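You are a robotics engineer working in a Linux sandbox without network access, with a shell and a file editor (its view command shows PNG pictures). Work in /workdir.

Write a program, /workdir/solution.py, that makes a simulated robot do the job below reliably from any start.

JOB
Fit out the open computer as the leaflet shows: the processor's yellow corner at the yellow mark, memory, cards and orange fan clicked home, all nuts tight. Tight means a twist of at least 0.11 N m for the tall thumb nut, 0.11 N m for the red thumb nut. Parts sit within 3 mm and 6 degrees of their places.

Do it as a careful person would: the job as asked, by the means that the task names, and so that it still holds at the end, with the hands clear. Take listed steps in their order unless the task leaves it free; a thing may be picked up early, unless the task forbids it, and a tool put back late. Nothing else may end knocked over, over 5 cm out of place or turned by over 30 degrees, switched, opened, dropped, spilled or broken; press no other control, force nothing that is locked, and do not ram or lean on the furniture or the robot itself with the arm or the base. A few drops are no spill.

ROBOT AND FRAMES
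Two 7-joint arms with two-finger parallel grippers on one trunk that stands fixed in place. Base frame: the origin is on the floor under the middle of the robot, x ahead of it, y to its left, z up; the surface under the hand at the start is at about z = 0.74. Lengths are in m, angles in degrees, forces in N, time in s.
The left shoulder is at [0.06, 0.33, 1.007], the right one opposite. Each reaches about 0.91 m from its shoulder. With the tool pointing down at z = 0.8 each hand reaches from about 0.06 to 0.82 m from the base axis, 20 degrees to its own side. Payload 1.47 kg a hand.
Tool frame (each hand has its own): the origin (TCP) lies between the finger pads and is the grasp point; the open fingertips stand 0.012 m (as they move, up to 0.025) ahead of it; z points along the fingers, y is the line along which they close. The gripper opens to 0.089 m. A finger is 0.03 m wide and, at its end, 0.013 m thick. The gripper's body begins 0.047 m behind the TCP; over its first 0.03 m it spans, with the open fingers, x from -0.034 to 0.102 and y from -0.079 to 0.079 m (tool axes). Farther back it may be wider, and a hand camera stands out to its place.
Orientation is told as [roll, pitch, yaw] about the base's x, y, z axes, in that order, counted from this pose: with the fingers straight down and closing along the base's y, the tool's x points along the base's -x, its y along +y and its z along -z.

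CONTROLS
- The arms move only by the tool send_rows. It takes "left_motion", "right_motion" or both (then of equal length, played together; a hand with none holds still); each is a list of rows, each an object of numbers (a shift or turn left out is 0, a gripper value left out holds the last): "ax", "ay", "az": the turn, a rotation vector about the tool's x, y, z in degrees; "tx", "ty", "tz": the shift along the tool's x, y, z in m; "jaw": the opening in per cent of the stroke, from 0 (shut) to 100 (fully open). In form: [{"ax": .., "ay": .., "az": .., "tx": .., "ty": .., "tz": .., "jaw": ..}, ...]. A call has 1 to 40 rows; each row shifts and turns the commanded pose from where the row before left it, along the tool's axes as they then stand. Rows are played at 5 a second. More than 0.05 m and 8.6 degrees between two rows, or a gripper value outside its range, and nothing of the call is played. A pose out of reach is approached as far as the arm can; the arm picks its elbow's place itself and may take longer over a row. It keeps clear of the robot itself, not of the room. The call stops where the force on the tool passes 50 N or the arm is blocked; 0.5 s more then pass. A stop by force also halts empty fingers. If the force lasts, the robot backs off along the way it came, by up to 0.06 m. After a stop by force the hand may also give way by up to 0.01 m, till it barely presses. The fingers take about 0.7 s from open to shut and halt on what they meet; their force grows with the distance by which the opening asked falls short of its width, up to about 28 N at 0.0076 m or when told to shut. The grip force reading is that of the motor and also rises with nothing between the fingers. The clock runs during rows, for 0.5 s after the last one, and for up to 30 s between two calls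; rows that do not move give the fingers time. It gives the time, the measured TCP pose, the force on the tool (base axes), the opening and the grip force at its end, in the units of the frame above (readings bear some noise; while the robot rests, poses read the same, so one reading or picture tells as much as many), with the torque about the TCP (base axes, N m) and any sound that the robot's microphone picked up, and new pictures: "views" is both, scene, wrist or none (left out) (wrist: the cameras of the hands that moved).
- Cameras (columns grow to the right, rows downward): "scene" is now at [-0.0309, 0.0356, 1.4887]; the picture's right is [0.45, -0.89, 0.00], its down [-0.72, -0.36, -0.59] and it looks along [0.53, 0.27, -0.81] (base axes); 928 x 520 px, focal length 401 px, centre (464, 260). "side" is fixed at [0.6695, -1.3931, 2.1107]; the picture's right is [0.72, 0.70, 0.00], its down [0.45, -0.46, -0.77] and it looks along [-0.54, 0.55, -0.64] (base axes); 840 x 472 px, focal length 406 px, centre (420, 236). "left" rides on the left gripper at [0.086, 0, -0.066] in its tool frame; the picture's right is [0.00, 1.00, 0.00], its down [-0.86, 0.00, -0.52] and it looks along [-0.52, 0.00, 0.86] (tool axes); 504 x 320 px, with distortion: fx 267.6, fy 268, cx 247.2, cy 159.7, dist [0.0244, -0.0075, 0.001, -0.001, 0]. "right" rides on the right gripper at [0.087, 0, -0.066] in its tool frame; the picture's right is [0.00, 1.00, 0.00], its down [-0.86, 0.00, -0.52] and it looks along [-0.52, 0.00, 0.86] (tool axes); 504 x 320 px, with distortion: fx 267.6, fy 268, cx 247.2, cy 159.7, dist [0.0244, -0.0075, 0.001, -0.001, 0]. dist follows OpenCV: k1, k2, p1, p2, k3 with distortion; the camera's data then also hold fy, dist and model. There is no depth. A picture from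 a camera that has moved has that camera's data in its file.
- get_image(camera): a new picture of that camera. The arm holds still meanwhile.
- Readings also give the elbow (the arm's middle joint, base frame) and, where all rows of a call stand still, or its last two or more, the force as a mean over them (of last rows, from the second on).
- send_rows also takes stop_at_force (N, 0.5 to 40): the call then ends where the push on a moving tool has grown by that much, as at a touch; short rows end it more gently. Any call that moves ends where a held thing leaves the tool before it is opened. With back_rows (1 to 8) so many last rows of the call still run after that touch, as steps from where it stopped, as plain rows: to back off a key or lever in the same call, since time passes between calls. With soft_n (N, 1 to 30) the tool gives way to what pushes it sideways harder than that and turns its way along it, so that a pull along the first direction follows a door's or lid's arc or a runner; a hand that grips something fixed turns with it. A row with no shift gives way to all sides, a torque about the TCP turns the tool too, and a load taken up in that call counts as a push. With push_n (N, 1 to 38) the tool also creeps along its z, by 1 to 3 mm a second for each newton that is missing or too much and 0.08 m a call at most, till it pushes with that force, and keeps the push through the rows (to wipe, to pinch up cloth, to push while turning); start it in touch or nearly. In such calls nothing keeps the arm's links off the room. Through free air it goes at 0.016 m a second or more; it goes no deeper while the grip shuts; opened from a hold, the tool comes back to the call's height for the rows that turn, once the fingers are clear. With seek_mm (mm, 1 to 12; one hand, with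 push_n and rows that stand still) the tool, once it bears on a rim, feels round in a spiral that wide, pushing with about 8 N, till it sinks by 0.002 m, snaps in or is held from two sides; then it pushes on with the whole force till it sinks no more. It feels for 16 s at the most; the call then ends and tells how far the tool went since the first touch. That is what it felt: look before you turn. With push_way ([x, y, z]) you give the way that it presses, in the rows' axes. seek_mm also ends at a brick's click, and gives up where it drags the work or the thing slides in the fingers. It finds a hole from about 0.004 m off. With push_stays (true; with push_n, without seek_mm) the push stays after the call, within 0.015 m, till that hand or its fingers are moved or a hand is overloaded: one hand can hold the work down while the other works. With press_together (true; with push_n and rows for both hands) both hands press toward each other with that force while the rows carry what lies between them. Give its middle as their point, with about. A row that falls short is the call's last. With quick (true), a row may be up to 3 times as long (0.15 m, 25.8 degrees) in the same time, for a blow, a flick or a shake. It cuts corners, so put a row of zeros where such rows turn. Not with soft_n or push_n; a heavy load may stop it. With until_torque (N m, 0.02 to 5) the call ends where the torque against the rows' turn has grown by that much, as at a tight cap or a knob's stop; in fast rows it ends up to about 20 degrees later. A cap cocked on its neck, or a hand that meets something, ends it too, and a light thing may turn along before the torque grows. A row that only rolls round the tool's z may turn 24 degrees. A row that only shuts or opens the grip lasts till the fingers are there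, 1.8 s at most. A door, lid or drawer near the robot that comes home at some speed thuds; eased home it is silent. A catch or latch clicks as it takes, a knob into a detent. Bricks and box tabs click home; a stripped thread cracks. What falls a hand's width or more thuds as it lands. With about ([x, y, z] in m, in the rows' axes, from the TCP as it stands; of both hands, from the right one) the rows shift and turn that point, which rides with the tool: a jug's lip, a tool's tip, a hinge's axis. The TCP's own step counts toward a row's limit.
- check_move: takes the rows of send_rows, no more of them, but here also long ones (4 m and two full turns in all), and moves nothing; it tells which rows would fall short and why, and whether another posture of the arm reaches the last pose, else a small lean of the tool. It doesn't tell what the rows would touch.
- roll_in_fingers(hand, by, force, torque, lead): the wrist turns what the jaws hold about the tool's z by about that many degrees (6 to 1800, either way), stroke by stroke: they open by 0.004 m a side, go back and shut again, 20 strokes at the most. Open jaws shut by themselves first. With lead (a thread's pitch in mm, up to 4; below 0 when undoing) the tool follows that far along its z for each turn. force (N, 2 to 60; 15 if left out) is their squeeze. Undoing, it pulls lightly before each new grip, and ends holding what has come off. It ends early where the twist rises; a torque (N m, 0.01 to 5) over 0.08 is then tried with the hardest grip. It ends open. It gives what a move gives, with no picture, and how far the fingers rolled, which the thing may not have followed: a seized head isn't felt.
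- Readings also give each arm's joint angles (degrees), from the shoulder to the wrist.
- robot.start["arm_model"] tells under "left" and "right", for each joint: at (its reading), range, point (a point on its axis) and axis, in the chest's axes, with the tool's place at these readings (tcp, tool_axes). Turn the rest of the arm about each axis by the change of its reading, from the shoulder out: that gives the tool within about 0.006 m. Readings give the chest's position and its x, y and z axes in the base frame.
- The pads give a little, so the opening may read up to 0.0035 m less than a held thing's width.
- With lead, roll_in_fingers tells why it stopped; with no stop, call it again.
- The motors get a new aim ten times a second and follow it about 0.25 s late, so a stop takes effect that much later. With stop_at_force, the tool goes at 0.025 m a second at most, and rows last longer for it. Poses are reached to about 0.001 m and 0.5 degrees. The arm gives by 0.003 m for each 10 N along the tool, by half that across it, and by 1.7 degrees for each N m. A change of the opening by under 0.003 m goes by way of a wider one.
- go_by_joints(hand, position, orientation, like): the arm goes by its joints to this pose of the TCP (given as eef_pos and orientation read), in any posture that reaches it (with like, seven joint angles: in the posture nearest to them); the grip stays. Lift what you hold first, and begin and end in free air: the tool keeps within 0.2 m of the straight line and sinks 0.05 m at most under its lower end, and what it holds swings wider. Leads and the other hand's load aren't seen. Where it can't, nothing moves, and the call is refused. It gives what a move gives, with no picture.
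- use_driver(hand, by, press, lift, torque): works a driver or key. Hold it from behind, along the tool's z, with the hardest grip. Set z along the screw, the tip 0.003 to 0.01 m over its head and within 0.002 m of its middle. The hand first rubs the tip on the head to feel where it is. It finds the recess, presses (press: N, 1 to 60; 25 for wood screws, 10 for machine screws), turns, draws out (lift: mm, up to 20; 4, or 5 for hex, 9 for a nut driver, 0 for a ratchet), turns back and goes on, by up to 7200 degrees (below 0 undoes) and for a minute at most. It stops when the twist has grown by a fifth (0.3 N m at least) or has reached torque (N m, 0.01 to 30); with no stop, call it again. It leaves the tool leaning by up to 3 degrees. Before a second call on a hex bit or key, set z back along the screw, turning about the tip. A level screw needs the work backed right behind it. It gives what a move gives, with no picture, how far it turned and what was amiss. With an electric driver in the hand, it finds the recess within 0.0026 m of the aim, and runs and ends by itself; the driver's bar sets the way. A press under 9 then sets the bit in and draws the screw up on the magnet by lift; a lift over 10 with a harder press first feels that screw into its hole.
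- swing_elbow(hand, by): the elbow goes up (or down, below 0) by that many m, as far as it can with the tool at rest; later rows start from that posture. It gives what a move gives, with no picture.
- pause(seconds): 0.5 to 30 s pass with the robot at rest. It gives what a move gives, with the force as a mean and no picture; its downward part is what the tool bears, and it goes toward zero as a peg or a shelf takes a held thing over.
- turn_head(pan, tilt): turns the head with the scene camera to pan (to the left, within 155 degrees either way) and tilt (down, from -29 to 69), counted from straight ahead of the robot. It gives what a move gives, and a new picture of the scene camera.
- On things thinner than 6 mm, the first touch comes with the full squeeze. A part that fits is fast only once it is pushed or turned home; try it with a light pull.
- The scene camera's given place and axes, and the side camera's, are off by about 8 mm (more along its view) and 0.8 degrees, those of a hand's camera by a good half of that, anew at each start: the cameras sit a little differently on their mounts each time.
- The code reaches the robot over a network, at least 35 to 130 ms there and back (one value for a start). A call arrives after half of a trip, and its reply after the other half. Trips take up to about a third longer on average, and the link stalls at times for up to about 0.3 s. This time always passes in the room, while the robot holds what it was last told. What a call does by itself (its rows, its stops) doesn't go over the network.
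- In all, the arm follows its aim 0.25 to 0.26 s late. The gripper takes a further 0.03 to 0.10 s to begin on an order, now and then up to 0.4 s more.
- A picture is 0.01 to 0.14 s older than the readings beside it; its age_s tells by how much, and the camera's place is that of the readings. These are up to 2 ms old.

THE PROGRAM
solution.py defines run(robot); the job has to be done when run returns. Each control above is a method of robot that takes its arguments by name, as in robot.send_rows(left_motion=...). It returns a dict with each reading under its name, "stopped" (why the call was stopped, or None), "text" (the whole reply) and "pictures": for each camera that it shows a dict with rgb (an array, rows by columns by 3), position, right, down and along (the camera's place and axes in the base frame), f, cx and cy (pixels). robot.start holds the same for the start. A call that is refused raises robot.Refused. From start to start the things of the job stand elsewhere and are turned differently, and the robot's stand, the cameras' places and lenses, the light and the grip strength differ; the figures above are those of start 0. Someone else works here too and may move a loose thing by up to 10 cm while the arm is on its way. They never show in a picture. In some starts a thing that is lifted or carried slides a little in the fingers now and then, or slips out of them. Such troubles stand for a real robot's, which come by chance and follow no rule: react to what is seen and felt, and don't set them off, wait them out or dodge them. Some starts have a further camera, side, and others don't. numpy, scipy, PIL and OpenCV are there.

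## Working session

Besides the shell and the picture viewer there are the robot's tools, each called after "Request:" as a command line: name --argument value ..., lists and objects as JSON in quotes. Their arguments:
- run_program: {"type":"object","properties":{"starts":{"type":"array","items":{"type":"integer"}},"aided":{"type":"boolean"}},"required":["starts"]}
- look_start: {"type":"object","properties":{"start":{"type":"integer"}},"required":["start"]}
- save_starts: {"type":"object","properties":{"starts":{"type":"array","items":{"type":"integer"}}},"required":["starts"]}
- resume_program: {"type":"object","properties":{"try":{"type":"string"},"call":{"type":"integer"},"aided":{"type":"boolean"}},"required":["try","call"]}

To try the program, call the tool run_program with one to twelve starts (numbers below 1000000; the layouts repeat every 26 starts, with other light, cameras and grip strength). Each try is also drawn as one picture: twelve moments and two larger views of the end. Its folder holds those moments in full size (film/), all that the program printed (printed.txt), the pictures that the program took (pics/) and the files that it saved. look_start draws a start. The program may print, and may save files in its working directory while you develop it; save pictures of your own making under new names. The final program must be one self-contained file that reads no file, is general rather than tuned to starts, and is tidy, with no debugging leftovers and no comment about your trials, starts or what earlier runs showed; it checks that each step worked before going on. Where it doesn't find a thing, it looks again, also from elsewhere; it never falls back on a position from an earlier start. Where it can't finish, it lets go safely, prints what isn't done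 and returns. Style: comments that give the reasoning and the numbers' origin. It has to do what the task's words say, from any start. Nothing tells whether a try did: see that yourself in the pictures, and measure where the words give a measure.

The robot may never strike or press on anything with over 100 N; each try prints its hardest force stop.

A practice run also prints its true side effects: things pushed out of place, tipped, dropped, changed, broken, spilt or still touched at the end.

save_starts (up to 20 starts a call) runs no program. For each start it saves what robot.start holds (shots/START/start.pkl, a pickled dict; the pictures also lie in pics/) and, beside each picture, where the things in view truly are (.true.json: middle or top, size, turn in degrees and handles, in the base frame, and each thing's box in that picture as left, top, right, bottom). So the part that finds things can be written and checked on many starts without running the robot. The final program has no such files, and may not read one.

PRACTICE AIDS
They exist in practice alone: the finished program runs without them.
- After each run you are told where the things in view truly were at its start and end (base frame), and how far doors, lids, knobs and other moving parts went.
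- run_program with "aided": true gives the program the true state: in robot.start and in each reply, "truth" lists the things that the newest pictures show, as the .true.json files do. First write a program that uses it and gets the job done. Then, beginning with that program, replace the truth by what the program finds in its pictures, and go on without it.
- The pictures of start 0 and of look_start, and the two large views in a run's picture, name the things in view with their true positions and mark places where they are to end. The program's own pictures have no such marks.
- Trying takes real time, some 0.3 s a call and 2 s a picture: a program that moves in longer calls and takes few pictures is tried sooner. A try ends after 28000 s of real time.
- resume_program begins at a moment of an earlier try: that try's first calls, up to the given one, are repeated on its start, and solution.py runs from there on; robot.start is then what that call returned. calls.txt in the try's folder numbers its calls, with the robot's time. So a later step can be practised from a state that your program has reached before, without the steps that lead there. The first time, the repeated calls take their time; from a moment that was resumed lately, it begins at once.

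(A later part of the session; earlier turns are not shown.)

```bash
cd /workdir && cat src/00_head.py src/10_geometry.py src/20_models.py
```

```text
"""Fit out the open computer as its leaflet shows.

Every thing on the table has a model made of a few coloured solids.  The hand
cameras are calibrated on the case, the models are fitted to their pictures, and
the same models keep the grippers clear of everything.  Each part is then taken
home in a loop of look, plan, act and check, so a part that was moved, has slid
or has fallen is simply found and planned for again.

Lengths are in mm and poses are 4 x 4 matrices; only class Hand speaks to the
robot, in its metres.
"""
import heapq
import itertools

import cv2
import numpy as np
from scipy.spatial.transform import Rotation

cv2.setNumThreads(1)
TABLE = 740.0  # height of the table top, from the task
X, Y, Z = np.eye(3)
RANDOM = np.random.default_rng(0)
# ------------------------------------------------------------------ geometry

def pose(position=(0, 0, 0), turn=(0, 0, 0)):
    """Pose(s) from position(s) and rotation vector(s) in degrees."""
    position, turn = np.broadcast_arrays(np.asarray(position, float), np.asarray(turn, float))
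    T = np.zeros(position.shape[:-1] + (4, 4))
    rotation = Rotation.from_rotvec(turn.reshape(-1, 3).copy(), degrees=True)
    T[..., :3, :3] = rotation.as_matrix().reshape(turn.shape[:-1] + (3, 3))
    T[..., :3, 3] = position
    T[..., 3, 3] = 1
    return T


def spin(axis, degrees):
    return pose(turn=np.multiply.outer(degrees, axis))


def frame(z, y, position=(0, 0, 0)):
    """The pose whose z and y axes are the given perpendicular unit vectors."""
    T = pose(position)
    T[:3, :3] = np.column_stack([np.cross(y, z), y, z])
    return T


def inverse(T):
    out = T.copy()
    out[..., :3, :3] = np.swapaxes(T[..., :3, :3], -1, -2)
    out[..., :3, 3] = -np.einsum('...ji,...j->...i', T[..., :3, :3], T[..., :3, 3])
    return out


def apply(T, points):
    """Points (n, 3) carried by one pose or by each of a stack of poses."""
    return points @ np.swapaxes(T[..., :3, :3], -1, -2) + T[..., None, :3, 3]


def shifted(T, by):
    out = T.copy()
    out[..., :3, 3] += by
    return out


def nudged(T, step):
    """Pose(s) shifted by step[:3] and turned in place by step[3:], in base axes."""
    out = pose(turn=step[..., 3:]) @ T
    out[..., :3, 3] = T[..., :3, 3] + step[..., :3]
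    return out


def turn_of(T):
    """Rotation vector(s) of pose(s), in degrees."""
    flat = Rotation.from_matrix(T[..., :3, :3].reshape(-1, 3, 3)).as_rotvec(degrees=True)
    return flat.reshape(T.shape[:-2] + (3,))


def norm(v):
    return np.sqrt(np.einsum('...i,...i', v, v))


def unit(v):
    return v / (norm(v)[..., None] + 1e-12)


def angle(a, b):
    """Angle between unit vectors, in degrees."""
    return np.degrees(np.arccos(np.clip(np.sum(a * b, -1), -1, 1)))


BOX, ROD, WEDGE = range(3)


class Solids:
    """Boxes, rods (round about their z) and wedges (the half of a box at its -x -y corner)."""

    def __init__(self, T, half, kind, paint):
        self.T, self.half, self.kind, self.paint = T, half, kind, paint

    @staticmethod
    def join(many):
        return Solids(*(np.concatenate([getattr(s, name) for s in many])
                        for name in ('T', 'half', 'kind', 'paint')))

    def __getitem__(self, which):
        return Solids(self.T[which], self.half[which], self.kind[which], self.paint[which])

    def __len__(self):
        return len(self.half)

    def at(self, T):
        return Solids(T @ self.T, self.half, self.kind, self.paint)

    def corners(self):
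        signs = np.array(list(itertools.product((-1, 1), repeat=3)))
        return apply(self.T, signs * self.half[:, None])

    def contain(self, points):
        """Whether each point lies inside any of the solids."""
        p = apply(inverse(self.T), points) / self.half[:, None]
        kind = self.kind[:, None]
        return ((np.abs(p).max(-1) < 1) & ((kind != ROD) | (norm(p[..., :2]) < 1))
                & ((kind != WEDGE) | (p[..., 0] + p[..., 1] < 0))).any(0)


def cast(rays, solids):
    """Depth and index (-1 for none) of the first solid on each ray (x, y, 1) from the origin."""
    depth, index = np.full(len(rays), 1e6), np.full(len(rays), -1)
    if not len(rays):
        return depth, index
    # Only rays within the bounds of a solid's projected corners are tested against it.
    corners = solids.corners()
    ahead = corners[..., 2] > 1
    flat = corners[..., :2] / np.maximum(corners[..., 2:], 1)
    low, high = flat.min(1).astype(np.float32), flat.max(1).astype(np.float32)
    x, y = rays[:, 0].astype(np.float32), rays[:, 1].astype(np.float32)
    near = np.flatnonzero(ahead.any(1) & (low[:, 0] < x.max()) & (high[:, 0] > x.min())
                          & (low[:, 1] < y.max()) & (high[:, 1] > y.min()))
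    low, high = low[near], high[near]
    s, r = np.nonzero((x > low[:, :1]) & (x < high[:, :1]) & (y > low[:, 1:]) & (y < high[:, 1:]))
    s = near[s]
    # In a solid's own frame, scaled to the unit cube, a ray is o + t d.
    back = (inverse(solids.T)[:, :3] / solids.half[:, :, None]).transpose(1, 2, 0)
    o = back[:, 3][:, s]
    d = back[:, 0][:, s] * x[r] + back[:, 1][:, s] * y[r] + back[:, 2][:, s] + 1e-12
    middle, reach = -o / d, 1 / np.abs(d)
    enter, leave = (middle - reach).max(0), (middle + reach).min(0)
    k = np.flatnonzero(solids.kind[s] == ROD)
    a = d[0, k] ** 2 + d[1, k] ** 2
    b = -(o[0, k] * d[0, k] + o[1, k] * d[1, k]) / a
    root = np.sqrt(np.maximum(b * b - (o[0, k] ** 2 + o[1, k] ** 2 - 1) / a, 0))
    enter[k], leave[k] = np.maximum(enter[k], b - root), np.minimum(leave[k], b + root)
    k = np.flatnonzero(solids.kind[s] == WEDGE)
    slope = d[0, k] + d[1, k]
    cut = -(o[0, k] + o[1, k]) / slope
    enter[k] = np.where(slope < 0, np.maximum(enter[k], cut), enter[k])
    leave[k] = np.where(slope > 0, np.minimum(leave[k], cut), leave[k])
    k = np.flatnonzero((enter < leave) & (enter > 0))
    np.minimum.at(depth, r[k], enter[k])
    k = k[enter[k] == depth[r[k]]]
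    index[r[k]] = s[k]
    return depth, index


def clearance(moving, poses, fixed, sweep=(0, 0, 0), enough=30.0):
    """For each pose, the gap between `moving` put there and `fixed` (below 0: overlap).

    All solids count as boxes, and `moving` is smeared along its `sweep` vector (base axes).
    The gap is the widest along the 15 separating axes, and is told up to `enough`.
    """
    poses = poses.reshape(-1, 4, 4)
    out = np.full(len(poses), float(enough))
    sweep = np.broadcast_to(np.asarray(sweep, float) / 2, (len(poses), 3))
    T = poses[:, None] @ moving.T
    centre = T[..., :3, 3] + sweep[:, None]
    extent = np.einsum('pmij,mj->pmi', np.abs(T[..., :3, :3]), moving.half) + np.abs(sweep[:, None])
    other = np.einsum('fij,fj->fi', np.abs(fixed.T[:, :3, :3]), fixed.half) + enough
    near = np.ones(centre.shape[:2] + (len(fixed),), bool)
    for i in range(3):
        near &= np.abs(centre[..., i, None] - fixed.T[:, i, 3]) < extent[..., i, None] + other[:, i]
    pairs = np.argwhere(near)
    for first in range(0, len(pairs), 20000):  # in pieces, to bound the memory
        p, m, f = pairs[first:first + 20000].T
        into = np.swapaxes(fixed.T[f, :3, :3], 1, 2)
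        R = (into @ T[p, m, :3, :3]).transpose(1, 2, 0)
        c = np.einsum('nij,nj->in', into, centre[p, m] - fixed.T[f, :3, 3])
        s = np.einsum('nij,nj->in', into, sweep[p])
        a, b, A = fixed.half[f].T, moving.half[m].T, np.abs(R)
        gap = np.maximum((np.abs(c) - np.abs(s) - a - (A * b).sum(1)).max(0),
                         (np.abs((R * c[:, None]).sum(0)) - np.abs((R * s[:, None]).sum(0))
                          - b - (A * a[:, None]).sum(0)).max(0))
        for i, j in itertools.product(range(3), repeat=2):
            u, v, x, y = (i + 1) % 3, (i + 2) % 3, (j + 1) % 3, (j + 2) % 3
            wide = (np.abs(c[v] * R[u, j] - c[u] * R[v, j]) - np.abs(s[v] * R[u, j] - s[u] * R[v, j])
                    - a[u] * A[v, j] - a[v] * A[u, j] - b[x] * A[i, y] - b[y] * A[i, x])
            length = np.hypot(R[u, j], R[v, j])
            gap = np.maximum(gap, np.where(length > 0.05, wide / np.maximum(length, 0.05), -1e6))
        np.minimum.at(out, p, gap)
    return out
# -------------------------------------------------------------------- models
# All sizes were measured in the hand cameras' pictures.  A part's frame has its origin in
# the middle of the part and, when the part is home, the axes of the case.

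# A paint looks different where it faces up and where it faces sideways, so it has two shades.
SHADES, SIDE = 30, 1
(ANY, CLOTH, GREEN, BLUE, RED, YELLOW, ORANGE, WOOD, BLACK, DARK, METAL, WHITE, TEAL, GOLD,
 PRINT) = range(0, SHADES, 2)


def box(paint, x, y, z, kind=BOX):
    """Each extent is (from, to), or one number for that much to either side of 0."""
    ends = np.array([sorted(e) if np.ndim(e) else (-e, e) for e in (x, y, z)], float)
    return Solids(pose(ends.mean(1))[None], np.diff(ends).T / 2, np.array([kind]), np.array([paint]))


def rod(paint, radius, x, y, z):
    """The one coordinate that is given as (from, to) names the axis."""
    axis = [np.ndim(e) for e in (x, y, z)].index(1)
    solid = box(paint, radius, radius, np.ptp((x, y, z)[axis]) / 2, ROD)
    return solid.at(pose([np.mean(e) for e in (x, y, z)], (90 * Y, 90 * X, 0 * Z)[axis]))


def tray(paint, x, y, z, wall):
    """Four walls, given by their outer faces."""
    return Solids.join([box(paint, (x[0], x[0] + wall), y, z), box(paint, (x[1] - wall, x[1]), y, z),
                        box(paint, x, (y[0], y[0] + wall), z), box(paint, x, (y[1] - wall, y[1]), z)])


def edges_of(half, kind):
    """Points and directions along the edges of one solid, about 4 mm apart."""
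    if kind == ROD:
        turn = np.linspace(0, 2 * np.pi, int(8 + half[0]), endpoint=False)
        c, s = np.cos(turn), np.sin(turn)
        return [np.column_stack([c * half[0], s * half[0], 0 * c + z, -s, c, 0 * c])
                for z in (-half[2], half[2])]
    ring = [(-1, -1), (1, -1), (1, 1), (-1, 1)] if kind == BOX else [(-1, -1), (1, -1), (-1, 1)]
    lines = [((*a, z), (*b, z)) for a, b in zip(ring, ring[1:] + ring[:1]) for z in (-1, 1)]
    out = []
    for a, b in half * np.array(lines + [((*a, -1), (*a, 1)) for a in ring]):
        count = int(min(norm(b - a) / 4 + 0.3, 20))
        share = (np.arange(count)[:, None] + 1) / (count + 1)
        out.append(np.hstack([a + share * (b - a), np.tile(unit(b - a), (count, 1))]))
    return out


def skin_of(solids, count):
    """Points spread evenly over the outside: places, normals, paints and the area of each."""
    faces = 4 * solids.half.prod(1, keepdims=True) / solids.half
    pick = np.searchsorted(np.cumsum(faces) / faces.sum(), RANDOM.random(20 * count))
    which, axis = np.divmod(pick, 3)
    normal = np.eye(3)[axis] * RANDOM.choice((-1, 1), (len(pick), 1))
    p = np.where(normal != 0, normal, RANDOM.uniform(-1, 1, normal.shape))
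    curved = (solids.kind[which] == ROD) & (axis < 2)
    p[curved, :2] = normal[curved, :2] = unit(p[curved, :2])
    R = solids.T[which, :3, :3]
    normal = np.einsum('nij,nj->ni', R, normal)
    p = np.einsum('nij,nj->ni', R, p * solids.half[which]) + solids.T[which, :3, 3]
    keep = np.flatnonzero(solids.contain(p - 0.02 * normal) & ~solids.contain(p + 0.02 * normal))
    area = 2 * faces.sum() * len(keep) / len(p)
    # Farthest-point thinning spreads them much more evenly than chance would.
    spots, chosen = np.hstack([p, 5 * normal])[keep], [0]
    gap = norm(spots - spots[0])
    while len(chosen) < min(count, len(keep)):
        chosen.append(gap.argmax())
        gap = np.minimum(gap, norm(spots - spots[chosen[-1]]))
    keep = keep[chosen]
    return p[keep], normal[keep], solids.paint[which[keep]], area / len(keep)


class Model:
    """The solids of a thing, with sample points on their edges and on their outside."""

    def __init__(self, name, solids, points=160, loose=True, yaw=180):
        self.name, self.solids, self.loose, self.yaw = name, Solids.join(solids), loose, yaw
        edges = [np.vstack(edges_of(h, k)) for h, k in zip(self.solids.half, self.solids.kind)]
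        self.edge_point = np.vstack([apply(T, e[:, :3]) for T, e in zip(self.solids.T, edges)])
        self.edge_way = np.vstack([e[:, 3:] @ T[:3, :3].T for T, e in zip(self.solids.T, edges)])
        self.skin, self.normal, self.paint, self.area = skin_of(self.solids, points)
        self.shades = np.union1d(self.paint, self.paint + SIDE)
        self.corners = self.solids.corners().reshape(-1, 3)
        self.radius = norm(self.corners).max()
        # Turned about its first solid, which is its most striking one, it looks much the same.
        pivot = pose(self.solids.T[0, :3, 3])
        turns = [0 * Z, 180 * Z, 180 * X, 180 * Y, 90 * Z, -90 * Z, 90 * X, -90 * X]
        self.lookalikes = pivot @ pose(turn=turns[:8 if loose else 1 + yaw // 180]) @ inverse(pivot)


def fitting(paint, x, y, top):
    """A glossy block on the board; its sides mirror the board's green."""
    return Solids.join([box(GREEN, x, y, (12, top - 2)), box(paint, x, y, (top - 2, top))])


SOCKET = (-81, 7.6)
CASE = Model('case', [
    box(METAL, (-165.5, 153), 135, (0, 7)),
    box(GREEN, (-162.5, 36.2), (-126, 76.2), (7, 11.7)),
    *(box(METAL, (-165.5, 153), (133.3 * s, 135.2 * s), (7, 25.2)) for s in (-1, 1)),
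    box(METAL, (-165.5, -163.8), 135.2, (7, 93.6)),
    box(BLACK, (153, 165), 134.5, (0, 93.6)),
    Solids.join([
        box(BLACK, 22.4, 22.4, (12, 14)), box(GOLD, 16.35, 16.35, (14, 14.2)),
        *(box(BLACK, (11, 22.2), (20, 22.2), (12, 19)).at(spin(Z, a)) for a in (0, 90, 180, 270)),
        *(box(BLACK, (20, 22.2), (11, 22.2), (12, 19)).at(spin(Z, a)) for a in (0, 90, 180, 270)),
        *(rod(paint, 2.3, x, 0, z) for x in (-50, 50) for paint, z in ((GREEN, (12, 31)), (METAL, (31, 33))))
    ]).at(pose((*SOCKET, 0))),
    box(YELLOW, (-115.5, -97.3), (-26.8, -8.7), (11.7, 12.2), WEDGE),
    *(rod(paint, 2.6, -111 + 12 * k, 55.8, z) for k in range(6) for paint, z in ((GREEN, (12, 20)), (METAL, (20, 21)))),
    *(fitting(BLUE, (x - 4.55, x + 4.55), (-62.6, 77.7), 18.5) for x in (-1.7, 22.3)),
    fitting(WHITE, (-126.7, -35.2), (-73.2, -64.2), 18.4),
    fitting(WHITE, (-126.7, -97.3), (-117.3, -108.3), 18.4),
    fitting(DARK, (-20.2, 14), (-115.5, -86.4), 17.8),
    fitting(METAL, (-163.8, -152.2), (-41.3, 60.5), 29.5),
    *(tray(BLACK, (40.7, 148), (y - 8.4, y + 8.4), (7, 32), 2.6) for y in (45.7, 69.7, 93.7)),
    *(box(BLACK, (43, 146), (y - 6, y + 6), (7, 7.1)) for y in (45.7, 69.7, 93.7)),
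    *(tray(BLACK, (105.3, 137.4), (y - 33.7, y + 33.7), (7, 27.2), 2.8) for y in (-16.4, -92.9)),
    *(rod(METAL, radius, 66.3, y, z) for y in (21.5, 117.9) for radius, z in ((4.4, (7, 77)), (2.5, (77, 93)))),
    tray(METAL, (-160, -1.7), (77.8, 126), (7, 24), 3)], points=700, loose=False)

PROCESSOR = Model('processor', [
    box(GREEN, 19, 19, (-2.25, -0.75)), box(METAL, 16.5, 16.5, (-0.75, 2.25)),
    box(YELLOW, (-16.3, -3.8), (-16.3, -3.8), (2, 2.3), WEDGE)])
SINK = Model('heat sink', [
    box(METAL, 27, 27, (-11, 17.6)), box(METAL, 60, 9, (-12.5, -10.5)), box(ORANGE, 18, 18, (-17.5, -12.5)),
    *(rod(BLACK, 2.6, x, 0, (-12.55, -10.45)) for x in (-50, 50))])
TALL_NUT = Model('tall thumb nut', [
    rod(GOLD, 8.7, 0, 0, (12, 23)), rod(GOLD, 5.1, 0, 0, (-23.5, 12)), rod(BLACK, 2.5, 0, 0, (-23.55, -22))])
RED_NUT = Model('red thumb nut', [
    rod(RED, 10.5, 0, 0, (-0.6, 9.5)), rod(RED, 6.6, 0, 0, (-10, -0.6)), rod(BLACK, 2.5, 0, 0, (-10.05, -9))])
TOP_FAN = Model('orange fan', [box(BLACK, 29.7, 29.7, (-9.5, 9.2)), rod(ORANGE, 27, 0, 0, (0, 9.4))])
MEMORY = Model('memory stick', [
    box(BLUE, 3.1, 66.2, (-9, 16.5)), box(GREEN, 0.8, 66.2, (-16.5, -9)),
    box(WHITE, 3.15, 20.5, (-3, 9.8))])
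GRAPHICS = Model('graphics card', [
    box(RED, (-72, 73), (4.8, 6.4), (-24.6, 27.7)), box(GOLD, (-33.9, 49.1), (4.8, 6.4), (-32, -24.6)),
    box(METAL, (-73, -72), (-8.7, 8), (-24.6, 32)), box(RED, (-42, 52), (-8.3, 4.8), (-20, 24.6)),
    rod(BLACK, 18.5, 4.7, (-8.4, 0), 2)])
NETWORK = Model('network card', [
    box(GREEN, (-35.5, 36.5), (4.8, 6.4), (-24.6, 28)), box(GOLD, (2, 23.2), (4.8, 6.4), (-32, -24.6)),
    box(METAL, (-36.5, -35.5), (-8.7, 8), (-24.6, 32)), box(DARK, (-1.9, 24), (-1.6, 4.8), (-2.4, 23.3)),
    box(METAL, (-35.5, -17.7), (-7.8, 4.8), (-12.3, 1.2))])
CASE_FAN = Model('case fan', [box(BLACK, 12.2, 29.5, 29.6), rod(METAL, 11.5, (-12.4, 12.4), 0, 0)])
DISK = Model('disk drive', [
    box(METAL, 50, 4.7, 35), box(WHITE, 36, 4.75, (-20, 13)), box(TEAL, 36, 4.75, (13, 25))])
BAR = Model('clamp bar', [box(YELLOW, 9, 60, 5), *(rod(BLACK, 2.8, 0, y, (-5.05, 5.05)) for y in (-48.2, 48.2))])
SUPPLY = Model('power supply', [box(DARK, 74.8, 20, 41), box(WHITE, 35.5, 20.05, (-12.7, 27))])

RACK = Model('rack', [
    box(WOOD, 143.5, 80.5, (0, 10.5)),
    *(box(WOOD, (x - 4.5, x + 4.5), 70, (10, 18.5)) for x in (-126.5, -84.5)),
    *(box(WOOD, (x - 8, x + 8), (46 * s, 63 * s), (10, 30)) for x in (-126.5, -84.5) for s in (-1, 1)),
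    box(WOOD, (-46, -37), (-15.5, 18.5), (10, 18.5)), box(WOOD, (-57, -38), (45.5, 56.5), (10, 19)),
    box(WOOD, (-4, 5), 48, (10, 18.5)), box(WOOD, (-14, -6), 41, (10, 23)),
    *(box(WOOD, (x - 8.5, x + 8.5), 54, (10, 25.7)) for x in (42.3, 84.3, 126.3))], points=300, loose=False)
PEG_BOARD = Model('peg board', [box(WOOD, 110, 24.8, (0, 9.7)), box(WOOD, (75, 95.5), 10, (9.7, 18))], loose=False)
LEAFLET = Model('leaflet', [
    box(WHITE, (0, 4), 209, (4, 340)).at(spin(Y, 30)), box(PRINT, (-0.1, 1), 200, (13, 330)).at(spin(Y, 30)),
    box(WHITE, (0, 180), 209, (0, 4))], points=400, loose=False, yaw=15)
# Where parts normally stand in the rack; a search begins there as well as everywhere else.
RACK_SLOTS = {MEMORY: pose([(-126.8, 0, 28), (-84.8, 0, 28)]), NETWORK: pose([(-48.8, 13, 44)], -90 * Z),
              GRAPHICS: pose([(-6.2, 7.5, 44)], -90 * Z), DISK: pose([(x, 0, 47) for x in (42.5, 84.5, 126.5)], 90 * Z)}


def fingertip(width):
    """How far the fingertips stand ahead of the TCP; they swing on 55 mm links."""
    return np.sqrt(55 ** 2 - (width / 2 - 9.035) ** 2) - 30.039


def fingers(width):
    y, tip = width / 2, fingertip(width)
    one = Solids.join([box(ANY, 16, (y, y + 6), (tip - 41, tip)), box(ANY, 9, (y, y + 12.5), (tip - 41, tip - 5)),
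                       box(ANY, 15, (y, y + 17), (tip - 52, tip - 38)),
                       box(ANY, 15, (y, y + 30), (tip - 70, tip - 52))])
    return Solids.join([one, one.at(spin(Z, 180))])


PALM = Solids.join([box(ANY, (-27, 36), 51, (-155, -47)), box(ANY, 8, 85, (-90, -44)),
                    box(ANY, (-57, -27), 17, (-120, -84)), rod(ANY, 42, 0, 0, (-270, -155))])
CAMERA = Solids.join([box(ANY, (73, 111), 21, (-100, -67)), box(ANY, (36, 90), 17, (-128, -95))])
```

```bash
cd /workdir && cat src/25_colours.py src/30_views.py src/35_fit.py
```

```text
# -------------------------------------------------------------------- colours
PALETTE = [
    (CLOTH, 0.90, (-0.18, 0.11, 4.84), (0.02, 0.02, 0.24)),
    (CLOTH, 0.10, (-0.18, 0.05, 4.00), (0.04, 0.05, 0.45)),
    (CLOTH + SIDE, 1.00, (-0.18, 0.11, 4.83), (0.02, 0.02, 0.23)),
    (GREEN, 0.41, (-0.70, -0.47, 4.11), (0.12, 0.08, 0.28)),
    (GREEN, 0.35, (-0.98, -0.70, 4.15), (0.08, 0.08, 0.21)),
    (GREEN, 0.24, (-0.38, -0.26, 4.41), (0.17, 0.11, 0.29)),
    (GREEN + SIDE, 0.74, (-0.49, -0.57, 3.59), (0.26, 0.23, 0.33)),
    (GREEN + SIDE, 0.26, (-0.08, -0.08, 4.57), (0.07, 0.06, 0.27)),
    (BLUE, 0.49, (-0.69, 0.59, 4.48), (0.13, 0.04, 0.25)),
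    (BLUE, 0.28, (-0.45, 0.49, 4.58), (0.11, 0.08, 0.31)),
    (BLUE, 0.23, (-0.68, 0.84, 3.67), (0.18, 0.14, 0.30)),
    (BLUE + SIDE, 0.61, (0.04, 0.24, 3.24), (0.17, 0.22, 0.46)),
    (BLUE + SIDE, 0.39, (-0.53, 0.66, 3.74), (0.28, 0.17, 0.43)),
    (RED, 1.00, (1.21, -0.21, 4.29), (0.15, 0.06, 0.19)),
    (RED + SIDE, 1.00, (1.25, -0.23, 3.78), (0.26, 0.16, 0.36)),
    (YELLOW, 0.69, (0.13, -1.51, 4.88), (0.02, 0.26, 0.17)),
    (YELLOW, 0.31, (0.10, -0.82, 5.03), (0.04, 0.20, 0.18)),
    (YELLOW + SIDE, 0.52, (0.21, -0.93, 3.57), (0.12, 0.45, 0.37)),
    (YELLOW + SIDE, 0.48, (0.13, -1.30, 4.69), (0.04, 0.40, 0.34)),
    (ORANGE, 0.43, (0.96, -0.67, 4.31), (0.14, 0.16, 0.32)),
    (ORANGE, 0.39, (0.68, -0.35, 4.84), (0.07, 0.12, 0.23)),
    (ORANGE, 0.19, (1.32, -0.18, 3.28), (0.39, 0.19, 0.36)),
    (ORANGE + SIDE, 0.44, (0.94, -0.68, 4.35), (0.13, 0.15, 0.30)),
    (ORANGE + SIDE, 0.38, (0.68, -0.35, 4.83), (0.07, 0.11, 0.22)),
    (ORANGE + SIDE, 0.18, (1.28, -0.23, 3.31), (0.37, 0.22, 0.37)),
    (WOOD, 0.47, (0.22, -0.44, 4.66), (0.03, 0.07, 0.19)),
    (WOOD, 0.30, (0.28, -0.61, 4.33), (0.04, 0.08, 0.24)),
    (WOOD, 0.23, (0.44, -0.56, 3.60), (0.08, 0.16, 0.34)),
    (WOOD + SIDE, 0.51, (0.44, -0.52, 3.41), (0.11, 0.21, 0.40)),
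    (WOOD + SIDE, 0.36, (0.23, -0.48, 4.29), (0.05, 0.11, 0.31)),
    (WOOD + SIDE, 0.13, (0.02, -0.08, 4.28), (0.08, 0.11, 0.31)),
    (BLACK, 0.54, (0.05, -0.08, 3.75), (0.05, 0.05, 0.37)),
    (BLACK, 0.46, (-0.01, 0.00, 4.38), (0.04, 0.04, 0.27)),
    (BLACK + SIDE, 1.00, (-0.01, -0.03, 3.10), (0.09, 0.09, 0.51)),
    (DARK, 0.81, (-0.03, 0.02, 4.55), (0.03, 0.03, 0.30)),
    (DARK, 0.19, (0.00, -0.06, 3.93), (0.05, 0.05, 0.27)),
    (DARK + SIDE, 0.72, (-0.10, 0.04, 3.61), (0.06, 0.05, 0.47)),
    (DARK + SIDE, 0.28, (0.10, -0.17, 3.81), (0.07, 0.10, 0.45)),
    (METAL, 0.72, (-0.02, -0.05, 4.85), (0.03, 0.04, 0.32)),
    (METAL, 0.28, (0.05, -0.19, 3.75), (0.05, 0.08, 0.45)),
    (METAL + SIDE, 0.45, (-0.06, -0.02, 4.45), (0.06, 0.08, 0.32)),
    (METAL + SIDE, 0.30, (-0.03, -0.19, 4.05), (0.08, 0.10, 0.35)),
    (METAL + SIDE, 0.25, (0.24, -0.32, 3.85), (0.25, 0.16, 0.29)),
    (WHITE, 0.80, (-0.01, -0.06, 5.07), (0.03, 0.03, 0.21)),
    (WHITE, 0.20, (0.03, -0.17, 4.33), (0.04, 0.07, 0.33)),
    (WHITE + SIDE, 0.80, (0.00, -0.05, 4.78), (0.03, 0.04, 0.34)),
    (WHITE + SIDE, 0.20, (0.05, -0.13, 4.08), (0.08, 0.11, 0.36)),
    (TEAL, 0.73, (-1.16, -0.01, 3.99), (0.17, 0.03, 0.20)),
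    (TEAL, 0.27, (-0.47, -0.07, 4.09), (0.27, 0.05, 0.30)),
    (TEAL + SIDE, 0.73, (-1.15, -0.01, 4.00), (0.17, 0.03, 0.20)),
    (TEAL + SIDE, 0.27, (-0.47, -0.07, 4.09), (0.27, 0.05, 0.30)),
    (GOLD, 0.48, (0.19, -1.26, 4.57), (0.03, 0.14, 0.17)),
    (GOLD, 0.30, (0.25, -1.64, 4.50), (0.03, 0.14, 0.18)),
    (GOLD, 0.22, (0.01, -0.66, 4.54), (0.14, 0.13, 0.38)),
    (GOLD + SIDE, 0.72, (0.16, -1.21, 3.99), (0.09, 0.24, 0.23)),
    (GOLD + SIDE, 0.28, (0.01, -0.52, 4.20), (0.06, 0.25, 0.23)),
]
CLOTH_COLOUR = np.array([100, 122, 138.0])  # pictures are balanced so that the table has this colour


def features(rgb):
    """Log red over green, log blue over green and log brightness; the 10 tames the grain of the dark."""
    c = np.log(rgb + 10.0)
    return np.stack([c[..., 0] - c[..., 1], c[..., 2] - c[..., 1], np.log(rgb.mean(-1) + 10.0)], -1)


def likelihoods():
    """For each of 64 ** 3 colours and each shade: log of how much likelier it is there than anywhere."""
    levels = np.arange(64, dtype=np.float32) * 4 + 1.5
    f = features(np.stack(np.meshgrid(levels, levels, levels, indexing='ij'), -1).reshape(-1, 3))
    density = np.full((SHADES, len(f)), 1e-4, np.float32)
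    for shade, share, mean, spread in PALETTE:
        density[shade] += share / np.prod(spread) * (1 + norm((f - mean) / spread) ** 2 / 8) ** -5.5
    density[:CLOTH] = density[CLOTH:PRINT].mean(0)
    density[PRINT:] = density[GREEN:PRINT].max(0) / 1.5  # the leaflet and the room have every colour
    return np.log(0.98 * density / density[ANY] + 0.02).T.astype(np.float16, order='C')


LIKE = likelihoods()


def colour_codes(rgb):
    c = np.clip(rgb, 0, 255).astype(np.int32) >> 2
    return c[..., 0] << 12 | c[..., 1] << 6 | c[..., 2]
# --------------------------------------------------------------------- seeing

class Thing:
    """A model and where it is: in the base frame or, while a hand holds it, in that tool's."""

    def __init__(self, model, T=None):
        self.model, self.T, self.hand = model, T, None
        self.seat = None  # its pose in the case's frame, once it is built in
        self.last = None  # where it was before it was lost
        self.sure = False  # whether its pose is good enough to grip it by
        self.failed = []  # hands and grips that came to nothing

    def lose(self):
        self.last, self.T, self.seat, self.sure = self.T, None, None, False

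    def place(self, tools):
        return self.T if self.hand is None else tools[self.hand] @ self.T


def solids_of(things):
    """The solids of those things that lie in a known place."""
    return Solids.join([t.model.solids.at(t.T) for t in things if t.T is not None and t.hand is None])


class View:
    """One picture of a hand camera, freed of distortion, with both tools as they then stood."""

    def __init__(self, picture, hand, tools, grippers, mount):
        self.hand, self.tools, self.grippers, self.mount = hand, tools, grippers, mount
        self.focal = np.array([picture['f'], picture['fy']])
        self.centre = np.array([picture['cx'], picture['cy']])
        K = np.diag([*self.focal, 1.0])
        K[:2, 2] = self.centre
        self.size = np.array(picture['rgb'].shape[1::-1])
        maps = cv2.initUndistortRectifyMap(K, np.array(picture['dist']), None, K, tuple(self.size), cv2.CV_32FC1)
        self.rgb = cv2.remap(np.ascontiguousarray(picture['rgb']), *maps, cv2.INTER_CUBIC,
                             borderMode=cv2.BORDER_REPLICATE)
        self.gain = np.ones(3)

    @property
    def camera(self):
        return self.tools[self.hand] @ self.mount

    def project(self, points):
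        """Pixels of points given in the camera's frame."""
        return points[..., :2] / np.maximum(points[..., 2:], 1) * self.focal + self.centre

    def inside(self, pixels, border=0):
        return ((pixels >= border) & (pixels <= self.size - 1 - border)).all(-1)

    def may_show(self, middle, radius):
        """Whether a ball in the camera's frame reaches into the picture."""
        slack = radius * self.focal[0] / np.maximum(middle[..., 2:], 1)
        return (middle[..., 2] > 20) & self.inside(self.project(middle), -slack)

    def scene(self, things):
        """The solids of the things and grippers in the camera's frame, and whose each one is."""
        many = [t.model.solids.at(t.place(self.tools)) for t in things] + [self.grippers]
        return Solids.join(many).at(inverse(self.camera)), np.repeat(range(len(many)), list(map(len, many)))

    def rays(self, pixels):
        return np.column_stack([(pixels - self.centre) / self.focal, np.ones(len(pixels))])

    def render(self, pixels, solids):
        """Depth, index and shade of the solid at each pixel."""
        rays, back = self.rays(pixels), inverse(solids.T)
        depth, hit = cast(rays, solids)
        p = (np.einsum('nij,nj->ni', back[hit, :3, :3], rays * depth[:, None]) + back[hit, :3, 3]) / solids.half[hit]
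        normal = p * ((np.abs(p) > 0.999) | ((solids.kind[hit] == ROD) & (np.abs(p[:, 2]) < 0.999))[:, None] * (X + Y > 0))
        up = np.einsum('ni,ni->n', normal, (back[:, :3, :3] @ self.camera[2, :3])[hit])
        return depth, hit, np.where(hit < 0, ANY, solids.paint[hit] + (up < 0.55))

    def grid(self, step):
        """Every step-th pixel: its place and its colour as the camera gave it."""
        pixels = np.stack(np.meshgrid(*(np.arange(0, n, step) for n in self.size)), -1)
        return pixels.reshape(-1, 2), self.rgb[::step, ::step].reshape(-1, 3).astype(float)


def balance(views):
    """Gains that give the table its standard colour: it is the commonest blue-grey ahead of the robot."""
    found = []
    for view in views:
        pixels, colours = view.grid(4)
        rays = view.rays(pixels) @ view.camera[:3, :3].T
        spots = view.camera[:3, 3] + rays * (TABLE - view.camera[2, 3]) / np.minimum(rays[:, 2:], -1e-3)
        f = features(colours)
        found.append(colours[(np.abs(spots[:, :2] - (600, 330)) < (200, 430)).all(1)
                             & (np.abs(f - (-0.18, 0.08, 4.7)) < (0.15, 0.14, 0.9)).all(1)])
    found = np.vstack(found)
    tint = features(found)[:, :2]
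    return CLOTH_COLOUR / np.median(found[norm(tint - np.median(tint, 0)) < 0.04], 0)
def outline(view, thing, solids, owner):
    """The thing's edges that show in the view between two shades: points, normals and the shades."""
    model, T = thing.model, inverse(view.camera) @ thing.place(view.tools)
    points, ways = [apply(T, model.edge_point)], [model.edge_way @ T[:3, :3].T]
    rods = model.solids[model.solids.kind == ROD].at(T)
    axis, middle, radius = rods.T[:, :3, 2], rods.T[:, :3, 3], rods.half[:, :1]
    side = np.cross(axis, middle)
    sine = np.minimum(radius / (norm(side)[:, None] + 1e-9), 1)
    for sign, share in itertools.product((-1, 1), (-0.8, -0.4, 0, 0.4, 0.8)):  # where sight grazes a rod
        out = sign * np.sqrt(1 - sine ** 2) * unit(side) + sine * np.cross(axis, unit(side))
        points.append(middle + radius * out + share * rods.half[:, 2:] * axis)
        ways.append(axis)
    points, ways = np.vstack(points), np.vstack(ways)
    pixels = view.project(points)
    along = view.project(points + 0.1 * ways) - pixels
    keep = np.flatnonzero((points[:, 2] > 20) & view.inside(pixels, 6)
                          & (norm(along) * points[:, 2] > 0.025 * view.focal[0]))
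    keep = keep[cast(view.rays(pixels[keep]), solids)[0] > points[keep, 2] - 0.7]
    points, pixels, normals = points[keep], pixels[keep], unit(along[keep])[:, ::-1] * (1, -1)
    probes = pixels + np.array([-0.3, -1.8, 0.3, 1.8])[:, None, None] * normals
    _, hit, shades = (a.reshape(4, -1) for a in view.render(probes.reshape(-1, 2), solids))
    keep = ((shades[0] == shades[1]) & (shades[2] == shades[3]) & (shades[0] != shades[2])
            & (np.append(owner, -1)[hit] != owner[-1]).all(0))
    return apply(inverse(T), points[keep]), normals[keep], shades[::2, keep]


def find_edges(view, pixels, normals, shades, reach):
    """How far along each normal, up to `reach` pixels, the picture has that edge, and how clearly."""
    steps = np.arange(-reach - 3, reach + 4)
    line = pixels[:, None] + steps[:, None] * normals[:, None]
    aside = normals[:, None, ::-1] * (1, -1)
    colour = sum(cv2.remap(view.rgb, (line + k * aside).astype(np.float32), None, cv2.INTER_LINEAR,
                           borderMode=cv2.BORDER_REPLICATE) * (view.gain / 3) for k in (-1, 0, 1))
    slope = norm(colour[:, 2:] - colour[:, :-2])[:, 1:-1]
    codes = colour_codes(colour)
    lean = np.clip(LIKE[codes, shades[0][:, None]].astype(float) - LIKE[codes, shades[1][:, None]], -3, 3)
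    change = (lean[:, :-6] + lean[:, 1:-5] - lean[:, 5:-1] - lean[:, 6:]) / 2
    before, peak, after = slope[:, :-2], slope[:, 1:-1], slope[:, 2:]
    clear = ((peak >= before) & (peak > after)) * peak ** 2 / (peak ** 2 + 15 ** 2) / (1 + np.exp(1.5 - change))
    pick = np.arange(len(pixels)), (clear / (1 + (steps[3:-3] / reach) ** 2)).argmax(1)
    fraction = (after - before)[pick] / (2 * (2 * peak - before - after)[pick] + 1e-6)
    return steps[3:-3][pick[1]] + np.clip(fraction, -0.5, 0.5), clear[pick]


LOOSE = np.array([10, 10, 10, 10, 10, 10.0])
PLUMB = np.array([10, 10, 10, 0.002, 0.002, 10])
LEVEL = np.array([10, 10, 0.01, 0.002, 0.002, 10])
READING = 0.55  # scatter of a position reading, measured


def fit(things, views, others, spreads=None, reaches=(6, 4, 3, 2), shaky=False, calibrate=False):
    """Move the things until their edges lie on those in the views (Gauss-Newton).

    `spreads` tell how far each thing may be from where it now is (mm and degrees).  With
    `shaky` each view may shift by the noise of its reading, and with `calibrate` the
    camera's mount is fitted too.  Returns each thing's share of edges that were met.
    """
    count, first = len(things), [t.T for t in things]
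    known = things + [t for t in others if t not in things and t.T is not None]
    spread = np.concatenate([*(spreads or [LOOSE] * count), [5, 5, 5, 1, 1, 1] if calibrate else [1e-4] * 6,
                             [READING if shaky else 1e-4] * 3 * len(views)])
    moved = np.zeros(len(spread))
    for reach in reaches:
        seen = []
        for v, view in enumerate(views):
            solids, owner = view.scene(known)
            seen += [(k, v, *outline(view, t, solids, owner)) for k, t in enumerate(things)]
        for _ in range(2):
            met, H, g = np.zeros((2, count)), np.diag(spread ** -2.0), -moved / spread ** 2
            for k, v, points, normals, shades in seen:
                if not len(points):
                    continue
                view, thing = views[v], things[k]
                T = thing.place(view.tools)
                p = apply(inverse(view.camera) @ T, points)
                miss, clear = find_edges(view, view.project(p), normals, shades, reach)
                weight = clear / (1 + (3 * miss / reach) ** 2) ** 2
                met[:, k] += np.sum((np.abs(miss) < 1) & (clear > 0.2)), len(points)
                pull = normals * view.focal / p[:, 2:]  # pixels along the normal for each mm
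                pull = np.column_stack([pull, -np.sum(pull * p[:, :2], 1) / p[:, 2]])
                world = pull @ view.camera[:3, :3].T
                own = world @ (T @ inverse(thing.T))[:3, :3]
                tool = -pull @ view.mount[:3, :3].T
                J = np.hstack([own, np.radians(np.cross(points @ thing.T[:3, :3].T, own)),
                               tool, np.radians(np.cross(p @ view.mount[:3, :3].T, tool)),
                               -world * (thing.hand != view.hand)])
                at = np.r_[6 * k:6 * k + 6, 6 * count:6 * count + 6, 6 * count + 6 + 3 * v + np.arange(3)]
                H[np.ix_(at, at)] += J.T @ (J * weight[:, None])
                g[at] += J.T @ (weight * miss)
            moved += (step := np.linalg.solve(H, g))
            for k, thing in enumerate(things):
                thing.T = nudged(first[k], moved[6 * k:6 * k + 6])
            if calibrate:
                views[0].mount[:] = nudged(views[0].mount, step[6 * count:6 * count + 6])
            for view, shift in zip(views, step[6 * count + 6:].reshape(-1, 3)):
                view.tools[view.hand][:3, 3] += shift
    return met[0] / (met[1] + 5)
```

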